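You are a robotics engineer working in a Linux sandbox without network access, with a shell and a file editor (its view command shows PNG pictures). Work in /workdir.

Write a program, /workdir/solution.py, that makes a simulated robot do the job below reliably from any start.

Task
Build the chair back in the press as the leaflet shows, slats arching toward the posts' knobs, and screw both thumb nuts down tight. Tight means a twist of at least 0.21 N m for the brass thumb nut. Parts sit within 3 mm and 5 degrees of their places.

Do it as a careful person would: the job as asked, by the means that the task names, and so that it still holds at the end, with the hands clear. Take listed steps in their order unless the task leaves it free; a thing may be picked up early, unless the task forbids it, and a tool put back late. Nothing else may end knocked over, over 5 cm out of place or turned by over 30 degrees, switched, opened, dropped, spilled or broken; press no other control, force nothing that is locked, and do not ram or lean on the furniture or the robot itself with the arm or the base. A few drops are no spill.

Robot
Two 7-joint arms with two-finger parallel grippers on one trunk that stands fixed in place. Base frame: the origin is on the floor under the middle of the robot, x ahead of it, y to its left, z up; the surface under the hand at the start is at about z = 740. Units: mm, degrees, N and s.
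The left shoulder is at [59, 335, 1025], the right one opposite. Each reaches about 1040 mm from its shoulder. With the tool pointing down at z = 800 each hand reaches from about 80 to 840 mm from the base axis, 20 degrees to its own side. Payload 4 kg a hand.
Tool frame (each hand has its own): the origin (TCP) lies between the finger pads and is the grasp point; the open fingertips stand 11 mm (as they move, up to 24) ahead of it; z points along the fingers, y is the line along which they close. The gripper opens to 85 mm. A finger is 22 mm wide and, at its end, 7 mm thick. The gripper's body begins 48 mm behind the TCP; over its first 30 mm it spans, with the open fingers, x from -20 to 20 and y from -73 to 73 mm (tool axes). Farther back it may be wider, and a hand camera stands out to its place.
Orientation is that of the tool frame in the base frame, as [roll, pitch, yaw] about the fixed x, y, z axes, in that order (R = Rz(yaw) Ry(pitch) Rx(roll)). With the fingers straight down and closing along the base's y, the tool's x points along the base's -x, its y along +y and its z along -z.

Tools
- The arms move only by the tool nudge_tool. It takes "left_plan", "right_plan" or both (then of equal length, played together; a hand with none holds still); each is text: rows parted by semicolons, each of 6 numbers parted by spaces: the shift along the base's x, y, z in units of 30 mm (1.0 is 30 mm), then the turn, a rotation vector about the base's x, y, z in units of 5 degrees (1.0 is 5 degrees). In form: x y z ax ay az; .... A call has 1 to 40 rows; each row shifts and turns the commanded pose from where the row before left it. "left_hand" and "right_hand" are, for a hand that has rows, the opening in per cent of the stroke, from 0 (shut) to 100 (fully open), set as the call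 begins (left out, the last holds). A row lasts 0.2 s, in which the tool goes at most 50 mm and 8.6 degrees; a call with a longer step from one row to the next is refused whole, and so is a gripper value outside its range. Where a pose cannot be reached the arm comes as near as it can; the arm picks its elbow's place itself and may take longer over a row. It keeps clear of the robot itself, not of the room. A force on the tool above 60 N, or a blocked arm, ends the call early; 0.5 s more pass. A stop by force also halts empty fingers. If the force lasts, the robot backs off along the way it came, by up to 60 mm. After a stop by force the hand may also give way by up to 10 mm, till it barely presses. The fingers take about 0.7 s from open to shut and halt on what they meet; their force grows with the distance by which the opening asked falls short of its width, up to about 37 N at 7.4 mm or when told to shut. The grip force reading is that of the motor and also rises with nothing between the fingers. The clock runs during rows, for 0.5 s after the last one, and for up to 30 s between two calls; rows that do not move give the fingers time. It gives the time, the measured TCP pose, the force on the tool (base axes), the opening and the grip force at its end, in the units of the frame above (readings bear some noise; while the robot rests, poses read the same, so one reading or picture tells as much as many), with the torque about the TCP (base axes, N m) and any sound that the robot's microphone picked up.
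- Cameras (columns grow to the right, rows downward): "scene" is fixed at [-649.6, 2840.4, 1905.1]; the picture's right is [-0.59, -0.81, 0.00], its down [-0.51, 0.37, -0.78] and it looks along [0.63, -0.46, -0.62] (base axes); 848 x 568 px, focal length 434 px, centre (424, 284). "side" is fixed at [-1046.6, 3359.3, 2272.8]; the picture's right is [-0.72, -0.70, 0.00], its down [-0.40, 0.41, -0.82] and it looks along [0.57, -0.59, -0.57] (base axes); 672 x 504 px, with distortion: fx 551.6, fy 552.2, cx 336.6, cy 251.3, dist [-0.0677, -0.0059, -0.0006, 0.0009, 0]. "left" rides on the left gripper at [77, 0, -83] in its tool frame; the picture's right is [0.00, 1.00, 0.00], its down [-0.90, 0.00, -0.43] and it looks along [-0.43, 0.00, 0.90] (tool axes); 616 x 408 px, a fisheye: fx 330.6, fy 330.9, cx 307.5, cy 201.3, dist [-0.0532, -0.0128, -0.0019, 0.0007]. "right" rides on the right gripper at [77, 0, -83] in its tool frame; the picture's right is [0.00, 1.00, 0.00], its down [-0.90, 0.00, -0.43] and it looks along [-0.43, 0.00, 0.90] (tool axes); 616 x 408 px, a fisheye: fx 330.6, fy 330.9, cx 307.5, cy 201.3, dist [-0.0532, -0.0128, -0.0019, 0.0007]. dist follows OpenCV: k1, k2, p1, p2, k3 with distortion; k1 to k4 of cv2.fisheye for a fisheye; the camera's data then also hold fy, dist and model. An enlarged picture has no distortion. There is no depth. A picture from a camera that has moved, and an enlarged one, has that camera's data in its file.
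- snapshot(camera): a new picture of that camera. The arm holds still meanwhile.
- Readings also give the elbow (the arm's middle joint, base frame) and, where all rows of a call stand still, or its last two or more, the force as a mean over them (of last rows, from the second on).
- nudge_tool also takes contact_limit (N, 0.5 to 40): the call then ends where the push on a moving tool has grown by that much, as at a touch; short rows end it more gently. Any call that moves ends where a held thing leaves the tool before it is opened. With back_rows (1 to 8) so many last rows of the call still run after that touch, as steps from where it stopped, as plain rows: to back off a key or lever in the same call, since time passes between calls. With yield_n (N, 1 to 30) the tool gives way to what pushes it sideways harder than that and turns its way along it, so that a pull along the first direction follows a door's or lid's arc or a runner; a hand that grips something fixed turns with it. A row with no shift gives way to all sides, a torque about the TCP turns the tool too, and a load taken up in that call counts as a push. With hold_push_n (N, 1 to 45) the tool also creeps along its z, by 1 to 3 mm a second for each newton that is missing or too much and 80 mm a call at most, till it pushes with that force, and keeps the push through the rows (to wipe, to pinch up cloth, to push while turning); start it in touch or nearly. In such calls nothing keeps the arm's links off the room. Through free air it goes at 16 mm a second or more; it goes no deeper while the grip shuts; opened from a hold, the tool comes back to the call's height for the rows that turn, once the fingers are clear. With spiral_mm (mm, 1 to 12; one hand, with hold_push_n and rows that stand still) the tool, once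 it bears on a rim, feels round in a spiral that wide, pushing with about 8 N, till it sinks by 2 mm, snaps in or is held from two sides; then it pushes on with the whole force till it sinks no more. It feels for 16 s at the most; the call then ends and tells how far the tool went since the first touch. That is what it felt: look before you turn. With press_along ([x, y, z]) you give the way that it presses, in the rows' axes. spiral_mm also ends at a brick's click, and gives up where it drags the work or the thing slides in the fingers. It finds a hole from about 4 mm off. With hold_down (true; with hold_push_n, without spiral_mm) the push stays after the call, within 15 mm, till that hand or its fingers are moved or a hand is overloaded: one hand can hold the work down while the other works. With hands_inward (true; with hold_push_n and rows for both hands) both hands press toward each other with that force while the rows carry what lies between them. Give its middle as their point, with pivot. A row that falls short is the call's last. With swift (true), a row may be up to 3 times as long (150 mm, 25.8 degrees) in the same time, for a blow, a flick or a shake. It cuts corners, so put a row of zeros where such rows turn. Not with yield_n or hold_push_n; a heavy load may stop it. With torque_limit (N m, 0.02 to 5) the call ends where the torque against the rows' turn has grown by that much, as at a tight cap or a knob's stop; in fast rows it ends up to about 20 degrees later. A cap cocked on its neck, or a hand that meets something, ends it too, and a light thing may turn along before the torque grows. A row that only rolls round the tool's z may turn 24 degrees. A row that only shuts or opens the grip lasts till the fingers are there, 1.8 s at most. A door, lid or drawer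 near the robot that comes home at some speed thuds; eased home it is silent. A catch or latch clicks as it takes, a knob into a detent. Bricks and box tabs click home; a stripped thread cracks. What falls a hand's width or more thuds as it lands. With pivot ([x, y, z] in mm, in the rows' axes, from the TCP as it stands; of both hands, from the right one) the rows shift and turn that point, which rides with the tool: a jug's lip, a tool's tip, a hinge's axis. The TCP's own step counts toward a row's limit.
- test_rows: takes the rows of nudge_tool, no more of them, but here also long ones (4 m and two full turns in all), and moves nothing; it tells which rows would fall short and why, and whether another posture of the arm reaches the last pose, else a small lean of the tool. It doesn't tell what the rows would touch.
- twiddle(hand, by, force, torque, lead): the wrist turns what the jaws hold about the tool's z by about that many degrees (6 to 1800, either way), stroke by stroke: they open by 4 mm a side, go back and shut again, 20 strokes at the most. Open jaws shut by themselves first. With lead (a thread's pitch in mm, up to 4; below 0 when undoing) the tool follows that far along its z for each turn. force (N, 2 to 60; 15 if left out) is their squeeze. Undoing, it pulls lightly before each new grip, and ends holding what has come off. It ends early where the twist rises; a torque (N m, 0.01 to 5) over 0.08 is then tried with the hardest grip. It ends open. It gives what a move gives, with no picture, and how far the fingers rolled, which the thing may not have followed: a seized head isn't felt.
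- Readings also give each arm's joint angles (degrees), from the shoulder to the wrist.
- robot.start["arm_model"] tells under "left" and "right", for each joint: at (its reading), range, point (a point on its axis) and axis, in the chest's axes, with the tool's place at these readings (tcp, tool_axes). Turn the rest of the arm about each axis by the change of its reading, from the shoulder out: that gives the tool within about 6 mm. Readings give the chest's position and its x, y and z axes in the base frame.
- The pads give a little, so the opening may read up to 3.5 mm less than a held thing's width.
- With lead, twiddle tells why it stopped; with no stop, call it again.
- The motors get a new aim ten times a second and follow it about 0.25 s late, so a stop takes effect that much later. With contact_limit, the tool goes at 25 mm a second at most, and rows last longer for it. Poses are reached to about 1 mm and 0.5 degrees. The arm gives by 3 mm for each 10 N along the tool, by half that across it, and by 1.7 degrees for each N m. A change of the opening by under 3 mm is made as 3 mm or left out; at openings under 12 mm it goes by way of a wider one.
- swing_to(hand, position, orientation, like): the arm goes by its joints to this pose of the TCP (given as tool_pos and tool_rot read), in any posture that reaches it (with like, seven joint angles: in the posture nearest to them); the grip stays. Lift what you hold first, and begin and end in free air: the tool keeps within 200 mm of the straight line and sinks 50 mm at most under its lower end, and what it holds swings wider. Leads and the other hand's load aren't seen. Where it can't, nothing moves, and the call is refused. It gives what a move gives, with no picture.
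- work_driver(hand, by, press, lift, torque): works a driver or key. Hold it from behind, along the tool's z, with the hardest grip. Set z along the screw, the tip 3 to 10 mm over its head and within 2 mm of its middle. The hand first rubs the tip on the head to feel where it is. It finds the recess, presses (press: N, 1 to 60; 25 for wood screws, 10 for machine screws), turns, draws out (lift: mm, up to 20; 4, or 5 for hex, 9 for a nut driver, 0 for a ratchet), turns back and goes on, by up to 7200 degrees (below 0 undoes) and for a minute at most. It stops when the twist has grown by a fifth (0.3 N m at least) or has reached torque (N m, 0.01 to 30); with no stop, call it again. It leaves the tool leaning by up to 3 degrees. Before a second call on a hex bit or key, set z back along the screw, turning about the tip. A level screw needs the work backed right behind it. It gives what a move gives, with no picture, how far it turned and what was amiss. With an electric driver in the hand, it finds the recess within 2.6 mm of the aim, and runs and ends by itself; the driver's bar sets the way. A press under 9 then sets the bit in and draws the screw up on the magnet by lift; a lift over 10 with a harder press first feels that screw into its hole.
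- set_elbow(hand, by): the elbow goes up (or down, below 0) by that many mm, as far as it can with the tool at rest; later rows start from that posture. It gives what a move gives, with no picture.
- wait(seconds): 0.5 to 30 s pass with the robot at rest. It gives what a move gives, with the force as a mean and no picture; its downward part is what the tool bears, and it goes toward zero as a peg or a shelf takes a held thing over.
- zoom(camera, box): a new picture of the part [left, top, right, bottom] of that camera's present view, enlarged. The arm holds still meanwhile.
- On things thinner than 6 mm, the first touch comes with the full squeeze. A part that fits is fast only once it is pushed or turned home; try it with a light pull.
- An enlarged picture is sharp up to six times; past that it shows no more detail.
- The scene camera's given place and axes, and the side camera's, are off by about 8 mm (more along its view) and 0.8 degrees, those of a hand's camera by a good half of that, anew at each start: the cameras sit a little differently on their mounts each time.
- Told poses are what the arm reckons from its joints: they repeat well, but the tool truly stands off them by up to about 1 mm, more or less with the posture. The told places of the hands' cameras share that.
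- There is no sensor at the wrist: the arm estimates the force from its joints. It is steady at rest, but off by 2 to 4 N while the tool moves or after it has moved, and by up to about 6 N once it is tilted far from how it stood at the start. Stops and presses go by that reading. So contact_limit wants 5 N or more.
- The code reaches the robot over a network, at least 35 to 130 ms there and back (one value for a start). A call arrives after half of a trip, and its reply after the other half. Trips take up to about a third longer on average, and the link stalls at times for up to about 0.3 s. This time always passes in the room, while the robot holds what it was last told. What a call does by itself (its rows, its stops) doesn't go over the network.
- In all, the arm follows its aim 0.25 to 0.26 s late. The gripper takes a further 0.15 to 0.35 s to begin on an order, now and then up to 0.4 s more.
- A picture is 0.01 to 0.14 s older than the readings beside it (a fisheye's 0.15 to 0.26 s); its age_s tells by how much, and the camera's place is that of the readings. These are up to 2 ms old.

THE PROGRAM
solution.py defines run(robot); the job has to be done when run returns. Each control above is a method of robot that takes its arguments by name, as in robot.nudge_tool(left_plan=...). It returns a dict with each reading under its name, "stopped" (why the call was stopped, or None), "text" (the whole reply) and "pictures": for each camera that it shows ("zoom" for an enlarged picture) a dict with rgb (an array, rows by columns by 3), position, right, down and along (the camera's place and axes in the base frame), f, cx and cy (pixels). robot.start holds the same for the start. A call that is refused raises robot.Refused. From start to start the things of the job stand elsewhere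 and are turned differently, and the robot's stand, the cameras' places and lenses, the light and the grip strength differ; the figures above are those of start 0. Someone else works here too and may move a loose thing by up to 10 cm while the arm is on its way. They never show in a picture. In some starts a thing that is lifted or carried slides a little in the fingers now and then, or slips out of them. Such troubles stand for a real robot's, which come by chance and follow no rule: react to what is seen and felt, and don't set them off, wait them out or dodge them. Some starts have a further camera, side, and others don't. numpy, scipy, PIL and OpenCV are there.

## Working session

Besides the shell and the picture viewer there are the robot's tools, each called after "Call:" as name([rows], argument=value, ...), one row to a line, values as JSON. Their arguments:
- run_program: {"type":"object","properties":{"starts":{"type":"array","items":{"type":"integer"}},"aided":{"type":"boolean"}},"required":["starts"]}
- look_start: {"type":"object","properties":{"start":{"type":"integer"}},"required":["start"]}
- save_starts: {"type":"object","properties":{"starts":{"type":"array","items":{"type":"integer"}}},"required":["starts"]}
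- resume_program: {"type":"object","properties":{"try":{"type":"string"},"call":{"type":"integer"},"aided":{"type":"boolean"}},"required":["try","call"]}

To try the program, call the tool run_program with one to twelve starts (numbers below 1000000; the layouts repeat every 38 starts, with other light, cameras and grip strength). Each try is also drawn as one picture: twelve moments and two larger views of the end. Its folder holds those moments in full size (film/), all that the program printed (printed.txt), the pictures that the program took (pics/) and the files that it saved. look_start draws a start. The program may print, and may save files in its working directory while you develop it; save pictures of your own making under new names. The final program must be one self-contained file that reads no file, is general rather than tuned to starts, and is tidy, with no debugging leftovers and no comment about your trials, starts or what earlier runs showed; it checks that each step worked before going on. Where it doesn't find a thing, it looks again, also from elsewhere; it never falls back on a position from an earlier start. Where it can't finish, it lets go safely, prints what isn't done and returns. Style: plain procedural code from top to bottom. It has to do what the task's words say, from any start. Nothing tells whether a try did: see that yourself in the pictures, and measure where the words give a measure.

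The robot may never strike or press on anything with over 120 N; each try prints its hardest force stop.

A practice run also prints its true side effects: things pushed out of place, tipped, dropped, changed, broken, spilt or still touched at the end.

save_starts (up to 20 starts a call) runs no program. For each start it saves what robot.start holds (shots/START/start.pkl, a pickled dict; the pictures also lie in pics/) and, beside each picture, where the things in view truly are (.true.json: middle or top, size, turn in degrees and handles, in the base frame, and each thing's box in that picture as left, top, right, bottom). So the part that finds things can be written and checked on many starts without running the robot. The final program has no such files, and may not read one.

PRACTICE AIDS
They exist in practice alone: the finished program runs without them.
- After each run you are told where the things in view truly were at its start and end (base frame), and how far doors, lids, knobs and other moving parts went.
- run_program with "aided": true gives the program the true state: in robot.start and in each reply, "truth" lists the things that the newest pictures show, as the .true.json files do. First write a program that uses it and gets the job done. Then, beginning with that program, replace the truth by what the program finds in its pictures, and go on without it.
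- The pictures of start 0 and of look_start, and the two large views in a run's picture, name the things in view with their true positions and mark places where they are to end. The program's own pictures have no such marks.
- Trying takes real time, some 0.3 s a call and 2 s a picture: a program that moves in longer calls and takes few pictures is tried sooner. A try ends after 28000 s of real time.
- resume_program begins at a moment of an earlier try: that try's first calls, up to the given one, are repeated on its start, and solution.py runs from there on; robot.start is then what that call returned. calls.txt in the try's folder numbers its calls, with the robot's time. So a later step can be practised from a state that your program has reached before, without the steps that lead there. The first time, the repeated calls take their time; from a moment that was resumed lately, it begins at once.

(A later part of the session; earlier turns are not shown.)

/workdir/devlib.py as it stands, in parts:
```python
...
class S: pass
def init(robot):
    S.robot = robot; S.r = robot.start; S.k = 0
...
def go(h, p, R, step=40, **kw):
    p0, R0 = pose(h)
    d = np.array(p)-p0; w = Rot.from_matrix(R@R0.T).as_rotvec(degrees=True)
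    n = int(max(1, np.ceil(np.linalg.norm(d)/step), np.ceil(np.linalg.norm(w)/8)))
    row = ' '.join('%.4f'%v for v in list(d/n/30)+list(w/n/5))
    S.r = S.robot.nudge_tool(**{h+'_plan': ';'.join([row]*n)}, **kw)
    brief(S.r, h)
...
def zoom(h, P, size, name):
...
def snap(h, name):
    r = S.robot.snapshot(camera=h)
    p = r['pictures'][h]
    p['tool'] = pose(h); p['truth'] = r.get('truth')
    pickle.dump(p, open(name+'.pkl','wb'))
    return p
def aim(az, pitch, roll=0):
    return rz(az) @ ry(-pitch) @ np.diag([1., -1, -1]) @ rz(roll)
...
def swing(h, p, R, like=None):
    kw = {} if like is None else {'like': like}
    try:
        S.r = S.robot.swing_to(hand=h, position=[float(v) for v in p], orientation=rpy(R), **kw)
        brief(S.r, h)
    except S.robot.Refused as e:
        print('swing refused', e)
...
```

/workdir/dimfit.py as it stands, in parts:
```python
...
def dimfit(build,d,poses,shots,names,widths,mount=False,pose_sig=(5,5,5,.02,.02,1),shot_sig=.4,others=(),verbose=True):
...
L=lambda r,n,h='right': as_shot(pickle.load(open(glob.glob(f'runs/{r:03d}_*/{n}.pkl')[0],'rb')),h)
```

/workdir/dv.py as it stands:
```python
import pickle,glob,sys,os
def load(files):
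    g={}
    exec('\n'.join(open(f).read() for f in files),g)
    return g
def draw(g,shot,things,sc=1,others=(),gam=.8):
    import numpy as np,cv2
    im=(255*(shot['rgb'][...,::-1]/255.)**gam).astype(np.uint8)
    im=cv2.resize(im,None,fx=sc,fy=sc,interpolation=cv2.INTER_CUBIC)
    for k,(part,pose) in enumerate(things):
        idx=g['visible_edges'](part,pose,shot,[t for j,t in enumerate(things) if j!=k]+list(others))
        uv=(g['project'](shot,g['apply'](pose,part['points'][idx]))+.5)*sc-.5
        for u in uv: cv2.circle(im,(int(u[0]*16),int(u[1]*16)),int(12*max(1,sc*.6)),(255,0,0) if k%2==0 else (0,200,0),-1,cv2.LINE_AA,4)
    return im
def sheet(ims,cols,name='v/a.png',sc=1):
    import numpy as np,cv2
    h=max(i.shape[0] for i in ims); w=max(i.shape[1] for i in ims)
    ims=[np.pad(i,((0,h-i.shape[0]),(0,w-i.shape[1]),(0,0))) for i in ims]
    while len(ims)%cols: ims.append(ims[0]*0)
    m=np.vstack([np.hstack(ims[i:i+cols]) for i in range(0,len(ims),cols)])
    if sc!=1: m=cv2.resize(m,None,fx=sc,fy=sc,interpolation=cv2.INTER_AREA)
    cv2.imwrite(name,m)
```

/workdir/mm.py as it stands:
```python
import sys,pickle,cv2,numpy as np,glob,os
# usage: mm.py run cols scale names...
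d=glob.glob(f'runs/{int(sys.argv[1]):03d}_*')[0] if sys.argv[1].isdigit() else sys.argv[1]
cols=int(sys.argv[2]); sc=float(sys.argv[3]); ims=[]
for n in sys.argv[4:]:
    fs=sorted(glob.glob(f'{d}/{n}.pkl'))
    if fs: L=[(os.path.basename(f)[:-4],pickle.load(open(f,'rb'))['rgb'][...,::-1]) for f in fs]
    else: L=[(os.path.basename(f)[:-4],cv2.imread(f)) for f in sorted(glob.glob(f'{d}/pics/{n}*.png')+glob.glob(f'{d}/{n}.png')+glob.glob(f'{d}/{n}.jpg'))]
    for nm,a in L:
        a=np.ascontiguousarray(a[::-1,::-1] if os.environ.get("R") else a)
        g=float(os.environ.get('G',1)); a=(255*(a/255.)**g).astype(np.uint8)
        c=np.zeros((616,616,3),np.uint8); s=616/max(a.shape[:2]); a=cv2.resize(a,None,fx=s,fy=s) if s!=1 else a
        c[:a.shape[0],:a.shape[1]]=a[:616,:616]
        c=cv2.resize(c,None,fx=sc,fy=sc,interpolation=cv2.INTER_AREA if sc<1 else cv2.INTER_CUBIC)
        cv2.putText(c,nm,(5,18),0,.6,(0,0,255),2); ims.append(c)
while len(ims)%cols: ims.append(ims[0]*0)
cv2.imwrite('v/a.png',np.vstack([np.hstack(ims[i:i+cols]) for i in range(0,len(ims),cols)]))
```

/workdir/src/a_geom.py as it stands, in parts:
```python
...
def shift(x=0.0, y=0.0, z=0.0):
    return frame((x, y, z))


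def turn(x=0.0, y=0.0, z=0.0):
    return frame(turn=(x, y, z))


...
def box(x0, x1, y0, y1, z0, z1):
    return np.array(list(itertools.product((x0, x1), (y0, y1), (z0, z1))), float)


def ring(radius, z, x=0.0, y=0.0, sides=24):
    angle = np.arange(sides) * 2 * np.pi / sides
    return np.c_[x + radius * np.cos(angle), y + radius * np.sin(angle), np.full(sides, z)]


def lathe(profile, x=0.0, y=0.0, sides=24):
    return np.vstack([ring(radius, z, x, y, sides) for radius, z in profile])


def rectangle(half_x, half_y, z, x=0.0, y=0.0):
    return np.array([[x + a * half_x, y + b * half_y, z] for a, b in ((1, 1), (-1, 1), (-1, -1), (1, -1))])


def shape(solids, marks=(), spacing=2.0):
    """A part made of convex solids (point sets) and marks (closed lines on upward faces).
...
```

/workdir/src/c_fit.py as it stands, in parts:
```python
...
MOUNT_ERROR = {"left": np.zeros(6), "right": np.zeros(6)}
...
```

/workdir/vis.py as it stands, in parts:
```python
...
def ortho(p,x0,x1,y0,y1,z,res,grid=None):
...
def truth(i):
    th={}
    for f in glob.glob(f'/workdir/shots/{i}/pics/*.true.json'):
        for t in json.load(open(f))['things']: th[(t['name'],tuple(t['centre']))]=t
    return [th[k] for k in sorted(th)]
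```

View /workdir/v/a.png

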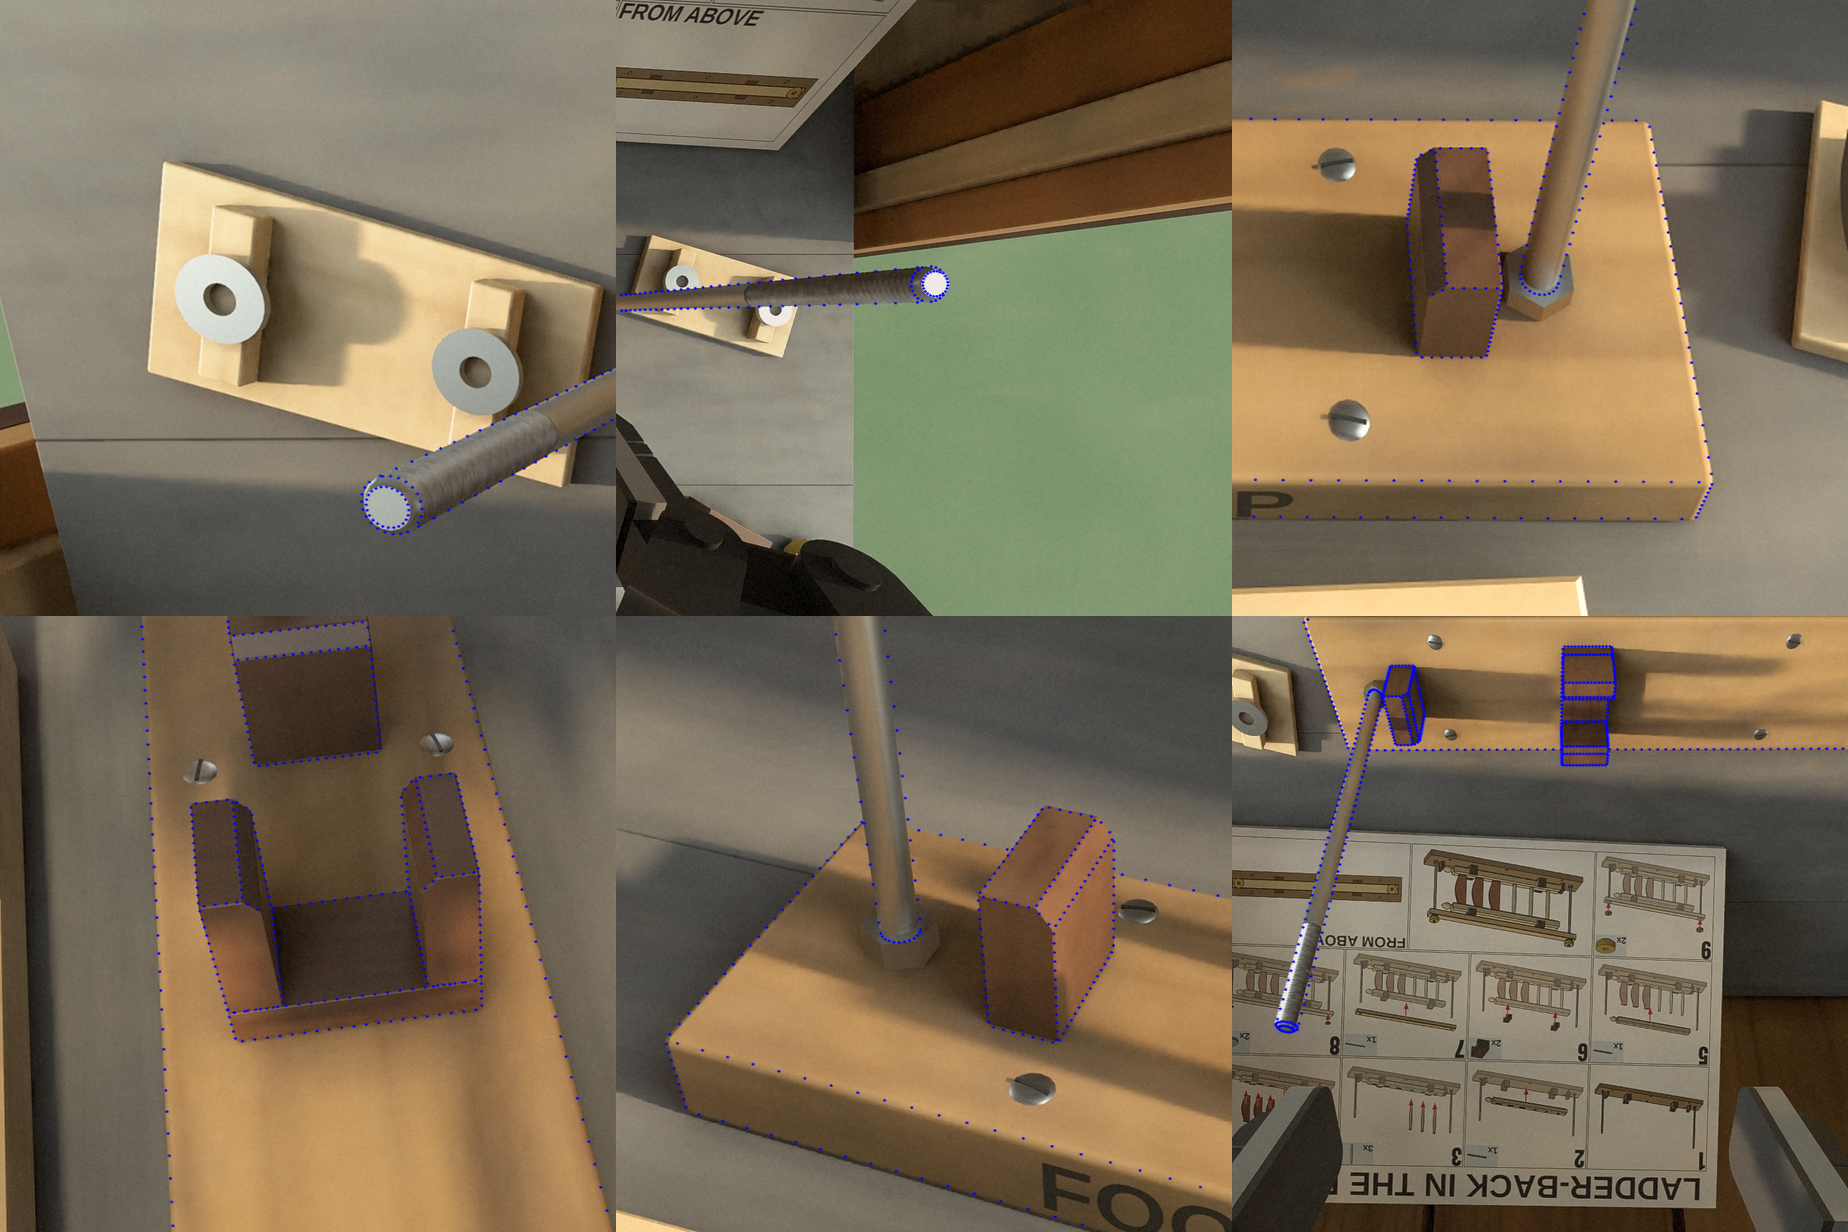

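```bash
cd /workdir; cat > geo3.py <<'E'
from dimfit import *
MOUNT_ERROR['right']=np.array([2.49,3.76,0.32,0.27,-0.19,-0.01])
def post(d):
    w=d['w'];c=d['c'];e=d['e']
    body=np.array([[x+s*dx,a*y,b*z] for x,s in ((d['x0'],1),(d['x1'],-1)) for dx,y,z in ((0,w,w-d['cz']),(e,w-c,w)) for a in (1,-1) for b in (1,-1)])
    kn=lathe([(d['k0'],d['kx0']),(d['k1'],d['kx1']),(d['k2'],d['kx2']),(d['k3'],d['kx3']),(d['k4'],d['kx4'])])[:,[2,1,0]]
    marks=[]
    for k in range(3):
        marks+=[ring(d['hr'],w-d['hc'],d['h%d'%k]),ring(d['hr']+d['hc2'],w,d['h%d'%k]),rectangle(d['sl'],d['sw'],w-d['hc'],d['s%d'%k]),rectangle(d['sl']+d['sc'],d['sw']+d['sc'],w,d['s%d'%k])]
    return shape([body,kn],marks,1.5)
d=dict(w=14,c=5,cz=4,e=3.5,x0=-207,x1=175,k0=6,kx0=179,k1=10.5,kx1=185,k2=11.5,kx2=191,k3=8,kx3=200,k4=2.5,kx4=207,hr=5,hc=1.4,hc2=1.4,sl=13,sw=3.3,sc=1.3,h0=-167,h1=-108,h2=-49,s0=17,s1=80,s2=141)
shots=[L(4,'po%d'%k) for k in range(4)]
poses=[shift(361,-34,754)@turn(z=-92)]
dimfit(post,d,poses,[(s,0) for s in shots],['h0','h1','h2','s0','s1','s2','x1'],[3,3,2,2],pose_sig=(2,2,.01,.001,.001,1),shot_sig=.1,verbose=False)
ss=dimfit(post,d,poses,[(s,0) for s in shots],[k for k in d if k not in('w',)],[1,.7,.5,.4,.3,.2],pose_sig=(2,.3,.01,.001,.001,1),shot_sig=.2)
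ims=[draw(g,s,[(post(d),poses[0])])[s0:s0+250] for s,s0 in zip(ss,(60,190,200,200))]
def slat(d):
    t=d['t']; S=[]
    zs=np.linspace(-1,1,13)
    S.append(np.array([[x,y,z*d['b']] for z in zs for y in (-t,t) for x in (-d['w'],d['w']+d['a']*np.cos(z*np.pi/2)**1*(1-d['p']*.1)+d['p']*.1*d['a']*(1-z*z))]))
    for s in (1,-1):
        S.append(np.vstack([rectangle(d['w'],t,s*d['b']),rectangle(d['w'],t,s*(69-d['c'])),rectangle(d['w']-d['c'],t-d['c'],s*69)]))
    return shape(S,(),1.5)
ds=dict(t=3,w=12.8,a=12.4,b=53,c=.8,p=0.)
sh=[L(5,'rk%d'%k) for k in range(5)]
ps=[shift(451,388,818)@turn(z=-90)]
s2=dimfit(slat,ds,ps,[(s,0) for s in sh[:3]],list(ds),[2,2,1,.7,.5,.4,.3,.2],pose_sig=(.5,2,.01,.1,.1,1),shot_sig=.05)
def rung(d):
    pr=[(d['r0']-d['c'],69),(d['r0'],69-d['c']),(d['r0']+.01,d['b']),(d['r1'],35),(d['r2'],15),(d['r3'],0)]
    return shape([lathe(pr+[(r,-z) for r,z in pr[:-1]])],(),1.5)
dr=dict(r0=4.8,c=.8,b=55,r1=5.7,r2=6.35,r3=6.5)
pr=[shift(450,454,818)]
s3=dimfit(rung,dr,pr,[(s,0) for s in (sh[0],sh[3],sh[4])],list(dr),[2,2,1,.7,.5,.4,.3,.2],pose_sig=(.5,2,.01,.1,.1,.01),shot_sig=.05)
rack=(shape([box(-80,80,-62.5,62.5,0,22)]),shift(505,421,740))
ims2=[draw(g,s,[(slat(ds),ps[0]),(rung(dr),pr[0]),rack]) for s in s2+s3[1:]]
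sheet([np.vstack([ims[0],ims[1]])]+ims2,3)
E
time python3 geo3.py
```

```text
{'w': 14.0, 'c': 5.01, 'cz': 5.12, 'e': 1.44, 'x0': -206.02, 'x1': 172.39, 'k0': 6.17, 'kx0': 177.34, 'k1': 11.01, 'kx1': 184.58, 'k2': 11.52, 'kx2': 191.51, 'k3': 8.01, 'kx3': 200.53, 'k4': 3.02, 'kx4': 206.46, 'hr': 4.96, 'hc': 1.47, 'hc2': 1.71, 'sl': 12.39, 'sw': 3.05, 'sc': 1.64, 'h0': -166.2, 'h1': -106.88, 'h2': -47.8, 's0': 17.68, 's1': 78.18, 's2': 138.14}
mount [ 2.49  3.76  0.32  0.27 -0.19 -0.01]
q [0.71 0.7  0.59 0.75]
[360.8  -34.01 753.99  -0.     0.   -91.84]
shot err [0.62 0.09 0.09 0.01 0.04 0.01]
{'t': 3.02, 'w': 12.56, 'a': 11.65, 'b': 51.88, 'c': 1.08, 'p': -2.98}
mount [ 2.49  3.76  0.32  0.27 -0.19 -0.01]
q [0.67 0.39 0.34]
[448.65 382.77 817.99  -0.03  -0.09 -89.76]
shot err [0.02 0.01 0.   0.   0.   0.  ]
{'r0': 4.73, 'c': 1.67, 'b': 55.0, 'r1': 5.79, 'r2': 6.27, 'r3': 6.14}
mount [ 2.49  3.76  0.32  0.27 -0.19 -0.01]
q [0.27 0.62 0.51]
[453.02 458.38 818.     0.06  -0.02  -0.  ]
shot err [0. 0. 0. 0. 0. 0.]
real	0m8.622s
user	0m9.345s
sys	0m0.104s
```

View /workdir/v/a.png

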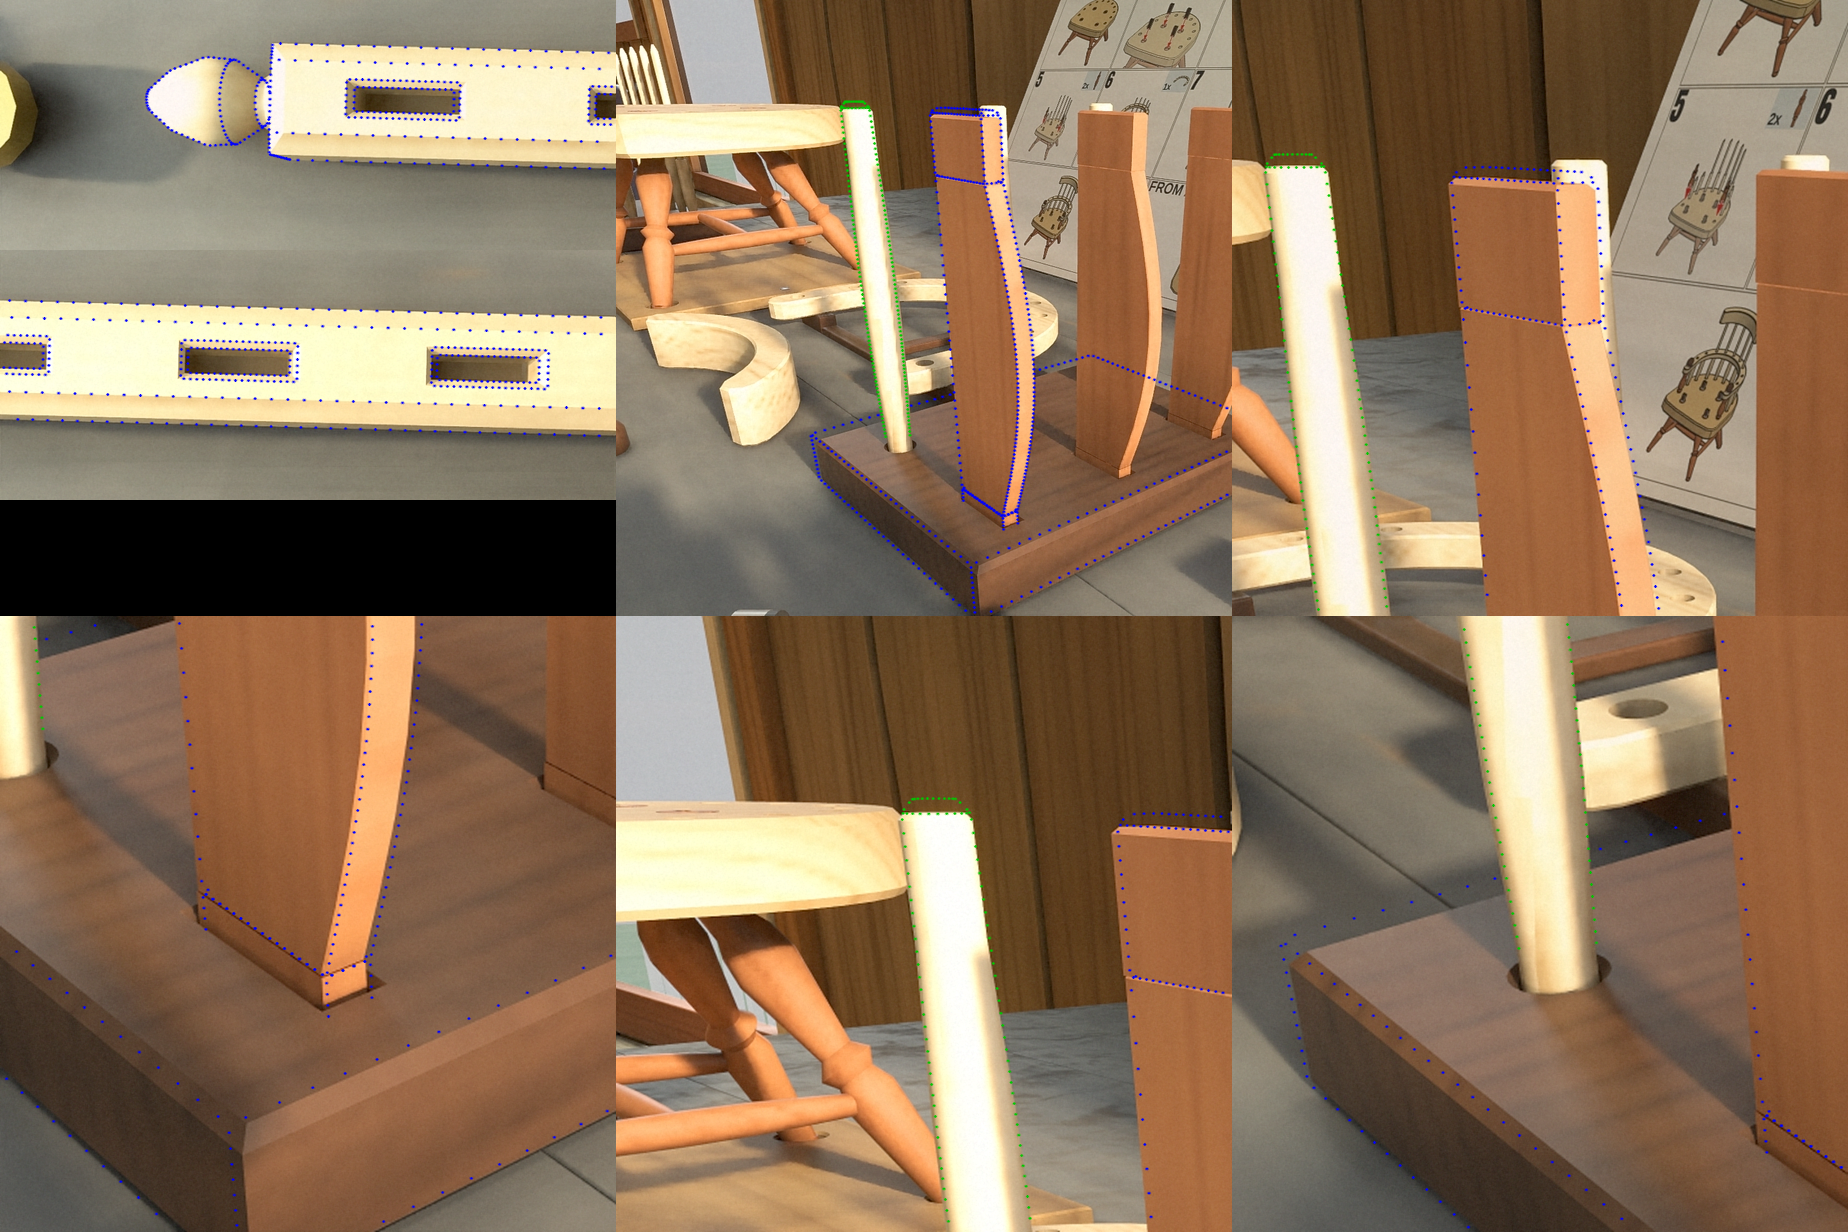

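```bash
cd /workdir; cat > t1.py <<'E'
from vis import *
rows=[]
for i in [7,13,12,23,26,29,34]:
    s=pickle.load(open(f'shots/{i}/start.pkl','rb'))
    bx=[t for t in truth(i) if 'press bar' in t['name']][0]['centre']
    a=ortho(s['pictures']['right'],bx[0]-220.,bx[0]+170.,-560.,420.,760.,1.6)
    t=np.log(cv2.GaussianBlur(a.astype(np.float32),(0,0),.7)+10)
    c=t[...,0]-t[...,2]; l=t.mean(2); m=t[...,0]-2*t[...,1]+t[...,2]
    f=lambda v,lo,hi: cv2.applyColorMap(np.clip((v-lo)/(hi-lo)*255,0,255).astype(np.uint8),cv2.COLORMAP_JET)
    rows.append(np.hstack([a[...,::-1],f(c,-.5,1.1),f(m,-.6,.4)]))
cv2.imwrite('v/a.png',np.vstack(rows))
E
python3 t1.py; grep blocked runs/005*/printed.txt | cut -c 200-
```

```text
rm was blocked (upper arm on something outside); the commanded pose is now the measured one
```

View /workdir/v/a.png

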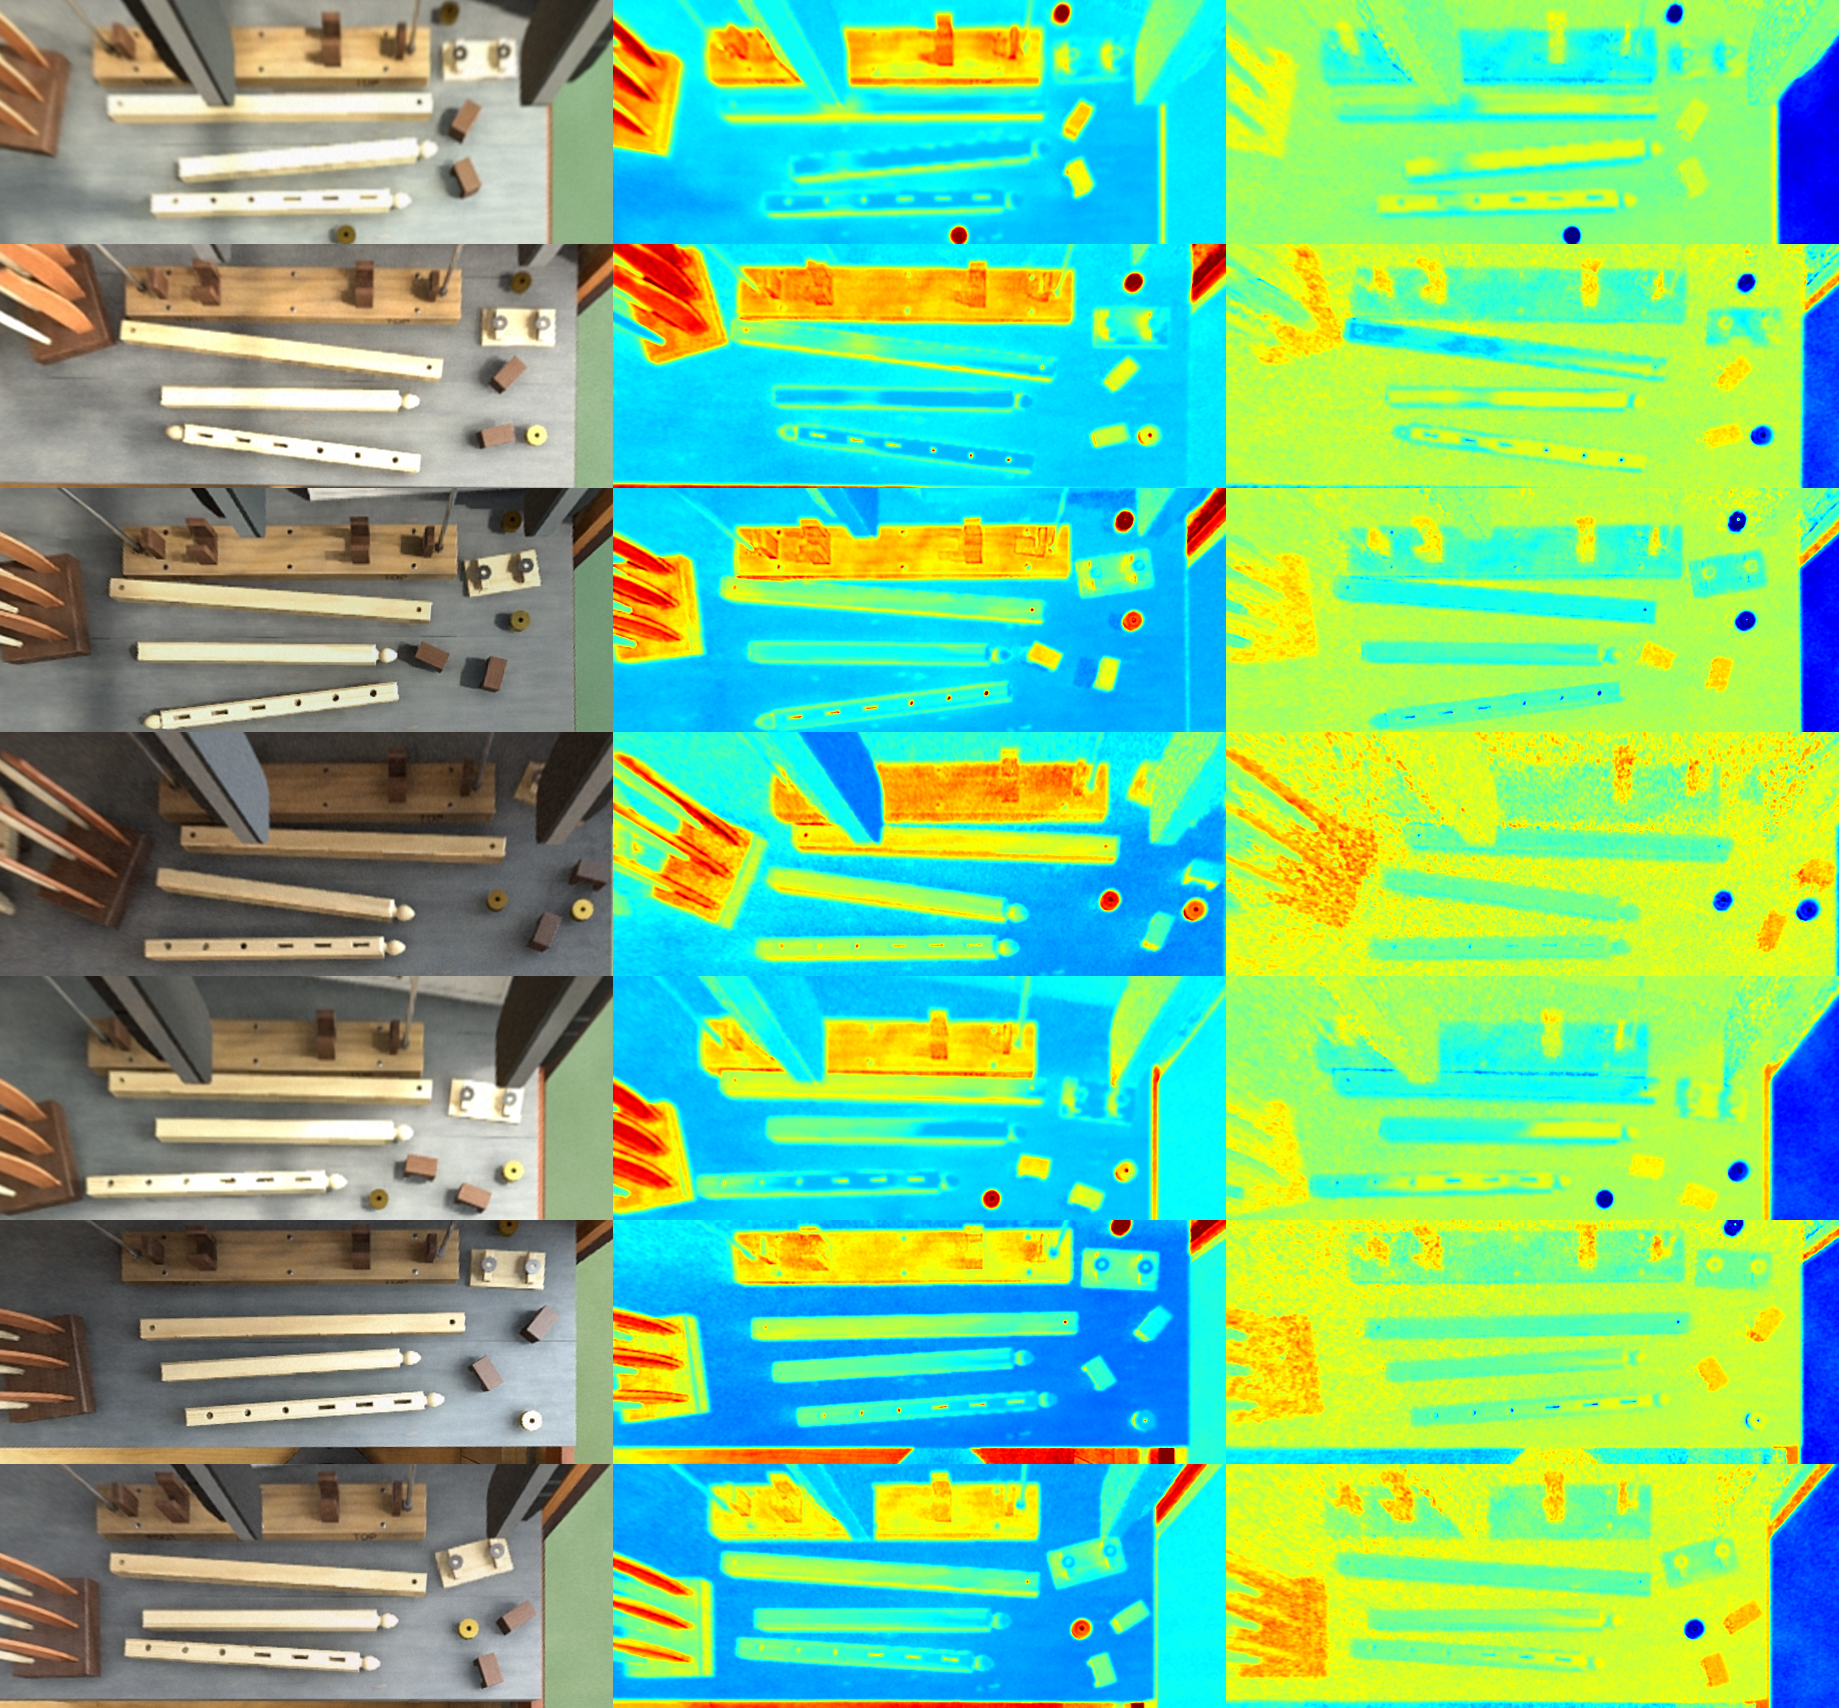

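```bash
cd /workdir; cat > exp.py <<'E'
def run(robot):
    init(robot)
    for n,c,b in (('sc','scene',[680,10,848,180]),('sd','side',[480,10,672,200])):
        p=robot.zoom(camera=c,box=b)['pictures']['zoom']; pickle.dump(p,open(n+'.pkl','wb'))
    swing('left', [450, 200, 1150], aim(0,35), like=[0,0,0,90,0,60,0])
    swing('right', [350, -200, 1180], aim(0,20), like=[0,0,0,90,0,60,0])
    go('left',[560,60,1180],aim(-70,85))
    snap('left','a'); zoom('left',[500,-480,1000],900,'a1')
    go('left',[600,100,1180],aim(-110,90))
    snap('left','b'); zoom('left',[300,-480,1000],900,'b1')
    go('left',[450,300,1180],aim(0,35))
    go('right',[430,-350,1100],aim(0,60))
    snap('right','c'); zoom('right',[700,-480,900],600,'c1')
    for rows in ['10 0 0 0 0 0; 10 0 0 0 0 0; 10 0 0 0 0 0','0 0 0 0 0 -20;0 0 0 0 0 -20;0 0 0 0 0 -20','1 0 0 0 0 0']:
        r=robot.test_rows(right_plan=rows); print(r)
    r=robot.set_elbow(hand='right',by=-60); print(r['text'])
E
cat devlib.py exp.py > solution.py
```

```text
(no output)
```

Call:
run_program(starts=[0])

```text
start 0: the program ran to its end; ended at 35 s after 18 calls; force stops 0; side effects: none; picture: runs/006_start0/film.png
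truly, at the start (base frame, mm): ash chair post middle [361.0, -34.0, 754.0], turned -92.0 degrees; ash chair post middle [419.0, 93.0, 754.0], turned -89.0 degrees; short oak rung middle [450.0, 454.0, 818.0], turned -90.0 degrees; short oak rung middle [505.0, 454.0, 818.0], turned -90.0 degrees; short oak rung middle [560.0, 454.0, 818.0], turned -90.0 degrees; arched cherry slat middle [451.0, 382.0, 818.0], turned -90.0 degrees; arched cherry slat middle [506.0, 382.0, 818.0], turned -90.0 degrees; arched cherry slat middle [561.0, 382.0, 818.0], turned -90.0 degrees; walnut saddle block middle [436.0, -351.0, 752.0], turned -29.0 degrees; walnut saddle block middle [341.0, -377.0, 752.0], turned -174.0 degrees; press bar middle [521.0, 27.0, 750.0], turned -88.0 degrees; steel washer middle [621.0, -319.0, 756.0], turned -107.0 degrees; steel washer middle [601.0, -386.0, 756.0], turned -107.0 degrees; brass thumb nut middle [357.0, -292.0, 747.0], turned -87.0 degrees; brass thumb nut middle [414.0, -417.0, 747.0], turned -67.0 degrees
truly, at the end (base frame, mm): ash chair post middle [361.0, -34.0, 754.0], turned -92.0 degrees; ash chair post middle [419.0, 93.0, 754.0], turned -89.0 degrees; short oak rung middle [450.0, 454.0, 818.0], turned -90.0 degrees; short oak rung middle [505.0, 454.0, 818.0], turned -90.0 degrees; short oak rung middle [560.0, 454.0, 818.0], turned -90.0 degrees; arched cherry slat middle [451.0, 382.0, 818.0], turned -90.0 degrees; arched cherry slat middle [506.0, 382.0, 818.0], turned -90.0 degrees; arched cherry slat middle [561.0, 382.0, 818.0], turned -90.0 degrees; walnut saddle block middle [436.0, -351.0, 752.0], turned -29.0 degrees; walnut saddle block middle [341.0, -377.0, 752.0], turned -174.0 degrees; press bar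 middle [521.0, 27.0, 750.0], turned -88.0 degrees; steel washer middle [621.0, -319.0, 756.0], turned -107.0 degrees; steel washer middle [601.0, -386.0, 756.0], turned -107.0 degrees; brass thumb nut middle [357.0, -292.0, 747.0], turned -87.0 degrees; brass thumb nut middle [414.0, -417.0, 747.0], turned -67.0 degrees; washer rest middle [611.0, -352.0, 747.0], turned -107.0 degrees
1179.6] [-154.0, -89.9, -136.1] F [1.1, 1.1, 1.0] T [-0.08, -0.31, -0.5] w 85.1 0.1 J [151.3, -78.9, 84.1, 51.8, -4.1, 85.9, 78.6] None
b1 [151, 0, 533, 356] 1.07 times; it has an f, cx and cy of its own 354.3 225.2 363.6 (616, 616, 3)
   left 28.8 [450.3, 300.1, 1179.6] [-179.6, -35.1, -0.2] F [1.1, 1.9, 0.2] T [0.12, 0.16, 0.12] w 85.1 0.1 J [28.7, -14.7, 14.2, 104.2, 14.2, 56.4, -18.0] None
   right 30.9 [430.6, -349.8, 1100.6] [-179.8, -60.0, 0.1] F [1.7, -1.1, -0.7] T [0.1, 0.05, -0.08] w 85.1 0.1 J [8.1, -24.8, 11.3, 143.5, 13.6, 1.0, -8.4] None
c1 [186, 0, 615, 365] 0.43 times; it has an f, cx and cy of its own 143.6 307.8 307.8 (616, 616, 3)
{'stopped': None, 'text': 'right hand would fall short: row 3 (row 3: joint 4 at its end (1 is at the shoulder); short by 302.0 mm and 0.0 degrees; no clear posture reaches the last pose from here)', 'right hand would fall short': 'row 3 (row 3: joint 4 at its end (1 is at the shoulder); short by 302.0 mm and 0.0 degrees; no clear posture reaches the last pose from here)', 'pictures': {}}
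{'stopped': None, 'text': 'right hand would fall short: row 2, 3 (row 2: joint 6 at its end (1 is at the shoulder); short by 0.0 mm and 64.0 degrees; another posture of the arm reaches the last pose)', 'right hand would fall short': 'row 2, 3 (row 2: joint 6 at its end (1 is at the shoulder); short by 0.0 mm and 64.0 degrees; another posture of the arm reaches the last pose)', 'pictures': {}}
{'stopped': None, 'text': 'every row is in reach', 'every row is in reach': '', 'pictures': {}}
clock: 35.2
left_tool_pos: [450.4, 299.5, 1180.3]
left_tool_rot: [-179.6, -35.2, -0.3]
left_force: [1.2, 2.0, 0.1]
left_ft_torque: [0.09, 0.21, 0.1]
left_gripper_width: 85.1
left_grasp_force: 0.1
left_joint angles: [28.7, -14.7, 14.1, 104.2, 14.2, 56.4, -18.1]
left_elbow: [-30.0, 386.0, 1432.0]
right_tool_pos: [428.3, -351.8, 1096.8]
right_tool_rot: [-179.9, -59.4, -0.2]
right_force: [2.7, -3.1, -0.1]
right_ft_torque: [0.03, 0.34, 0.25]
right_gripper_width: 85.1
right_grasp_force: 0.1
right_joint angles: [30.0, -28.0, 22.2, 144.0, 84.2, 14.1, -80.4]
right_elbow: [-106.0, -433.1, 1396.9]
right hand out of reach, approached as far as the arm can: row 1
the right upper arm leant on something, up to 37 N
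chest position: [0.1, 0.4, 1024.8]
chest axes: [[1.0, 0.0, -0.0001], [0.0, 1.0, -0.0004], [0.0001, 0.0004, 1.0]]
stops so far: 1
stopped (right hand): the arm was blocked (upper arm on something outside); the commanded pose is now the measured one
```

```bash
cd /workdir; head -c 2500 runs/006*/printed.txt; G=.7 python3 mm.py 6 4 .75 sc sd a a1 b b1 c c1
```

```text
   left 10.0 [449.9, 199.4, 1150.1] [-179.7, -34.9, 0.0] F [1.7, -0.5, 1.1] T [0.25, 0.21, 0.22] w 85.1 0.1 J [-2.5, -9.0, -27.7, 104.5, 13.5, 52.5, -31.4] None
   right 19.3 [349.6, -199.8, 1179.6] [179.6, -20.0, 0.2] F [1.9, -0.6, 1.1] T [0.06, 0.35, -0.05] w 85.1 0.1 J [7.0, -12.4, -20.2, 95.1, 5.3, 78.8, -27.6] None
   left 23.0 [559.9, 60.2, 1179.5] [176.6, -85.1, -66.9] F [0.7, 1.6, 2.7] T [0.3, -0.1, -0.3] w 85.1 0.1 J [127.0, -61.7, 85.0, 110.7, -30.4, 12.7, 93.0] None
a1 [204, 0, 615, 395] 0.43 times; it has an f, cx and cy of its own 143.6 307.8 307.8 (616, 616, 3)
   left 24.9 [599.8, 100.4, 1179.6] [-154.0, -89.9, -136.1] F [1.1, 1.1, 1.0] T [-0.08, -0.31, -0.5] w 85.1 0.1 J [151.3, -78.9, 84.1, 51.8, -4.1, 85.9, 78.6] None
b1 [151, 0, 533, 356] 1.07 times; it has an f, cx and cy of its own 354.3 225.2 363.6 (616, 616, 3)
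   left 28.8 [450.3, 300.1, 1179.6] [-179.6, -35.1, -0.2] F [1.1, 1.9, 0.2] T [0.12, 0.16, 0.12] w 85.1 0.1 J [28.7, -14.7, 14.2, 104.2, 14.2, 56.4, -18.0] None
   right 30.9 [430.6, -349.8, 1100.6] [-179.8, -60.0, 0.1] F [1.7, -1.1, -0.7] T [0.1, 0.05, -0.08] w 85.1 0.1 J [8.1, -24.8, 11.3, 143.5, 13.6, 1.0, -8.4] None
c1 [186, 0, 615, 365] 0.43 times; it has an f, cx and cy of its own 143.6 307.8 307.8 (616, 616, 3)
{'stopped': None, 'text': 'right hand would fall short: row 3 (row 3: joint 4 at its end (1 is at the shoulder); short by 302.0 mm and 0.0 degrees; no clear posture reaches the last pose from here)', 'right hand would fall short': 'row 3 (row 3: joint 4 at its end (1 is at the shoulder); short by 302.0 mm and 0.0 degrees; no clear posture reaches the last pose from here)', 'pictures': {}}
{'stopped': None, 'text': 'right hand would fall short: row 2, 3 (row 2: joint 6 at its end (1 is at the shoulder); short by 0.0 mm and 64.0 degrees; another posture of the arm reaches the last pose)', 'right hand would fall short': 'row 2, 3 (row 2: joint 6 at its end (1 is at the shoulder); short by 0.0 mm and 64.0 degrees; another posture of the arm reaches the last pose)', 'pictures': {}}
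{'stopped': None, 'text': 'every row is in reach', 'every row is in reach': '', 'pictures': {}}
clock: 35.2
left_tool_pos: [450.4, 299.5, 1180.3]
left_tool_rot: [-179.6, -35.2, -0.3]
left_force: [1.2, 2.0, 0.1]
left_ft_torque: [0.09, 0.21, 0.1]
left_gripper_width: 85.1
left_grasp_force: 0.1
left_joint angles: [28.7, -14.7, 14.1, 104.2, 14.2, 56.4, -18.1]
left_elbow: [-30.0, 386.0, 1432.0]
right_tool_pos: [428.3, -351.8, 1096.8]
right_tool_r
```

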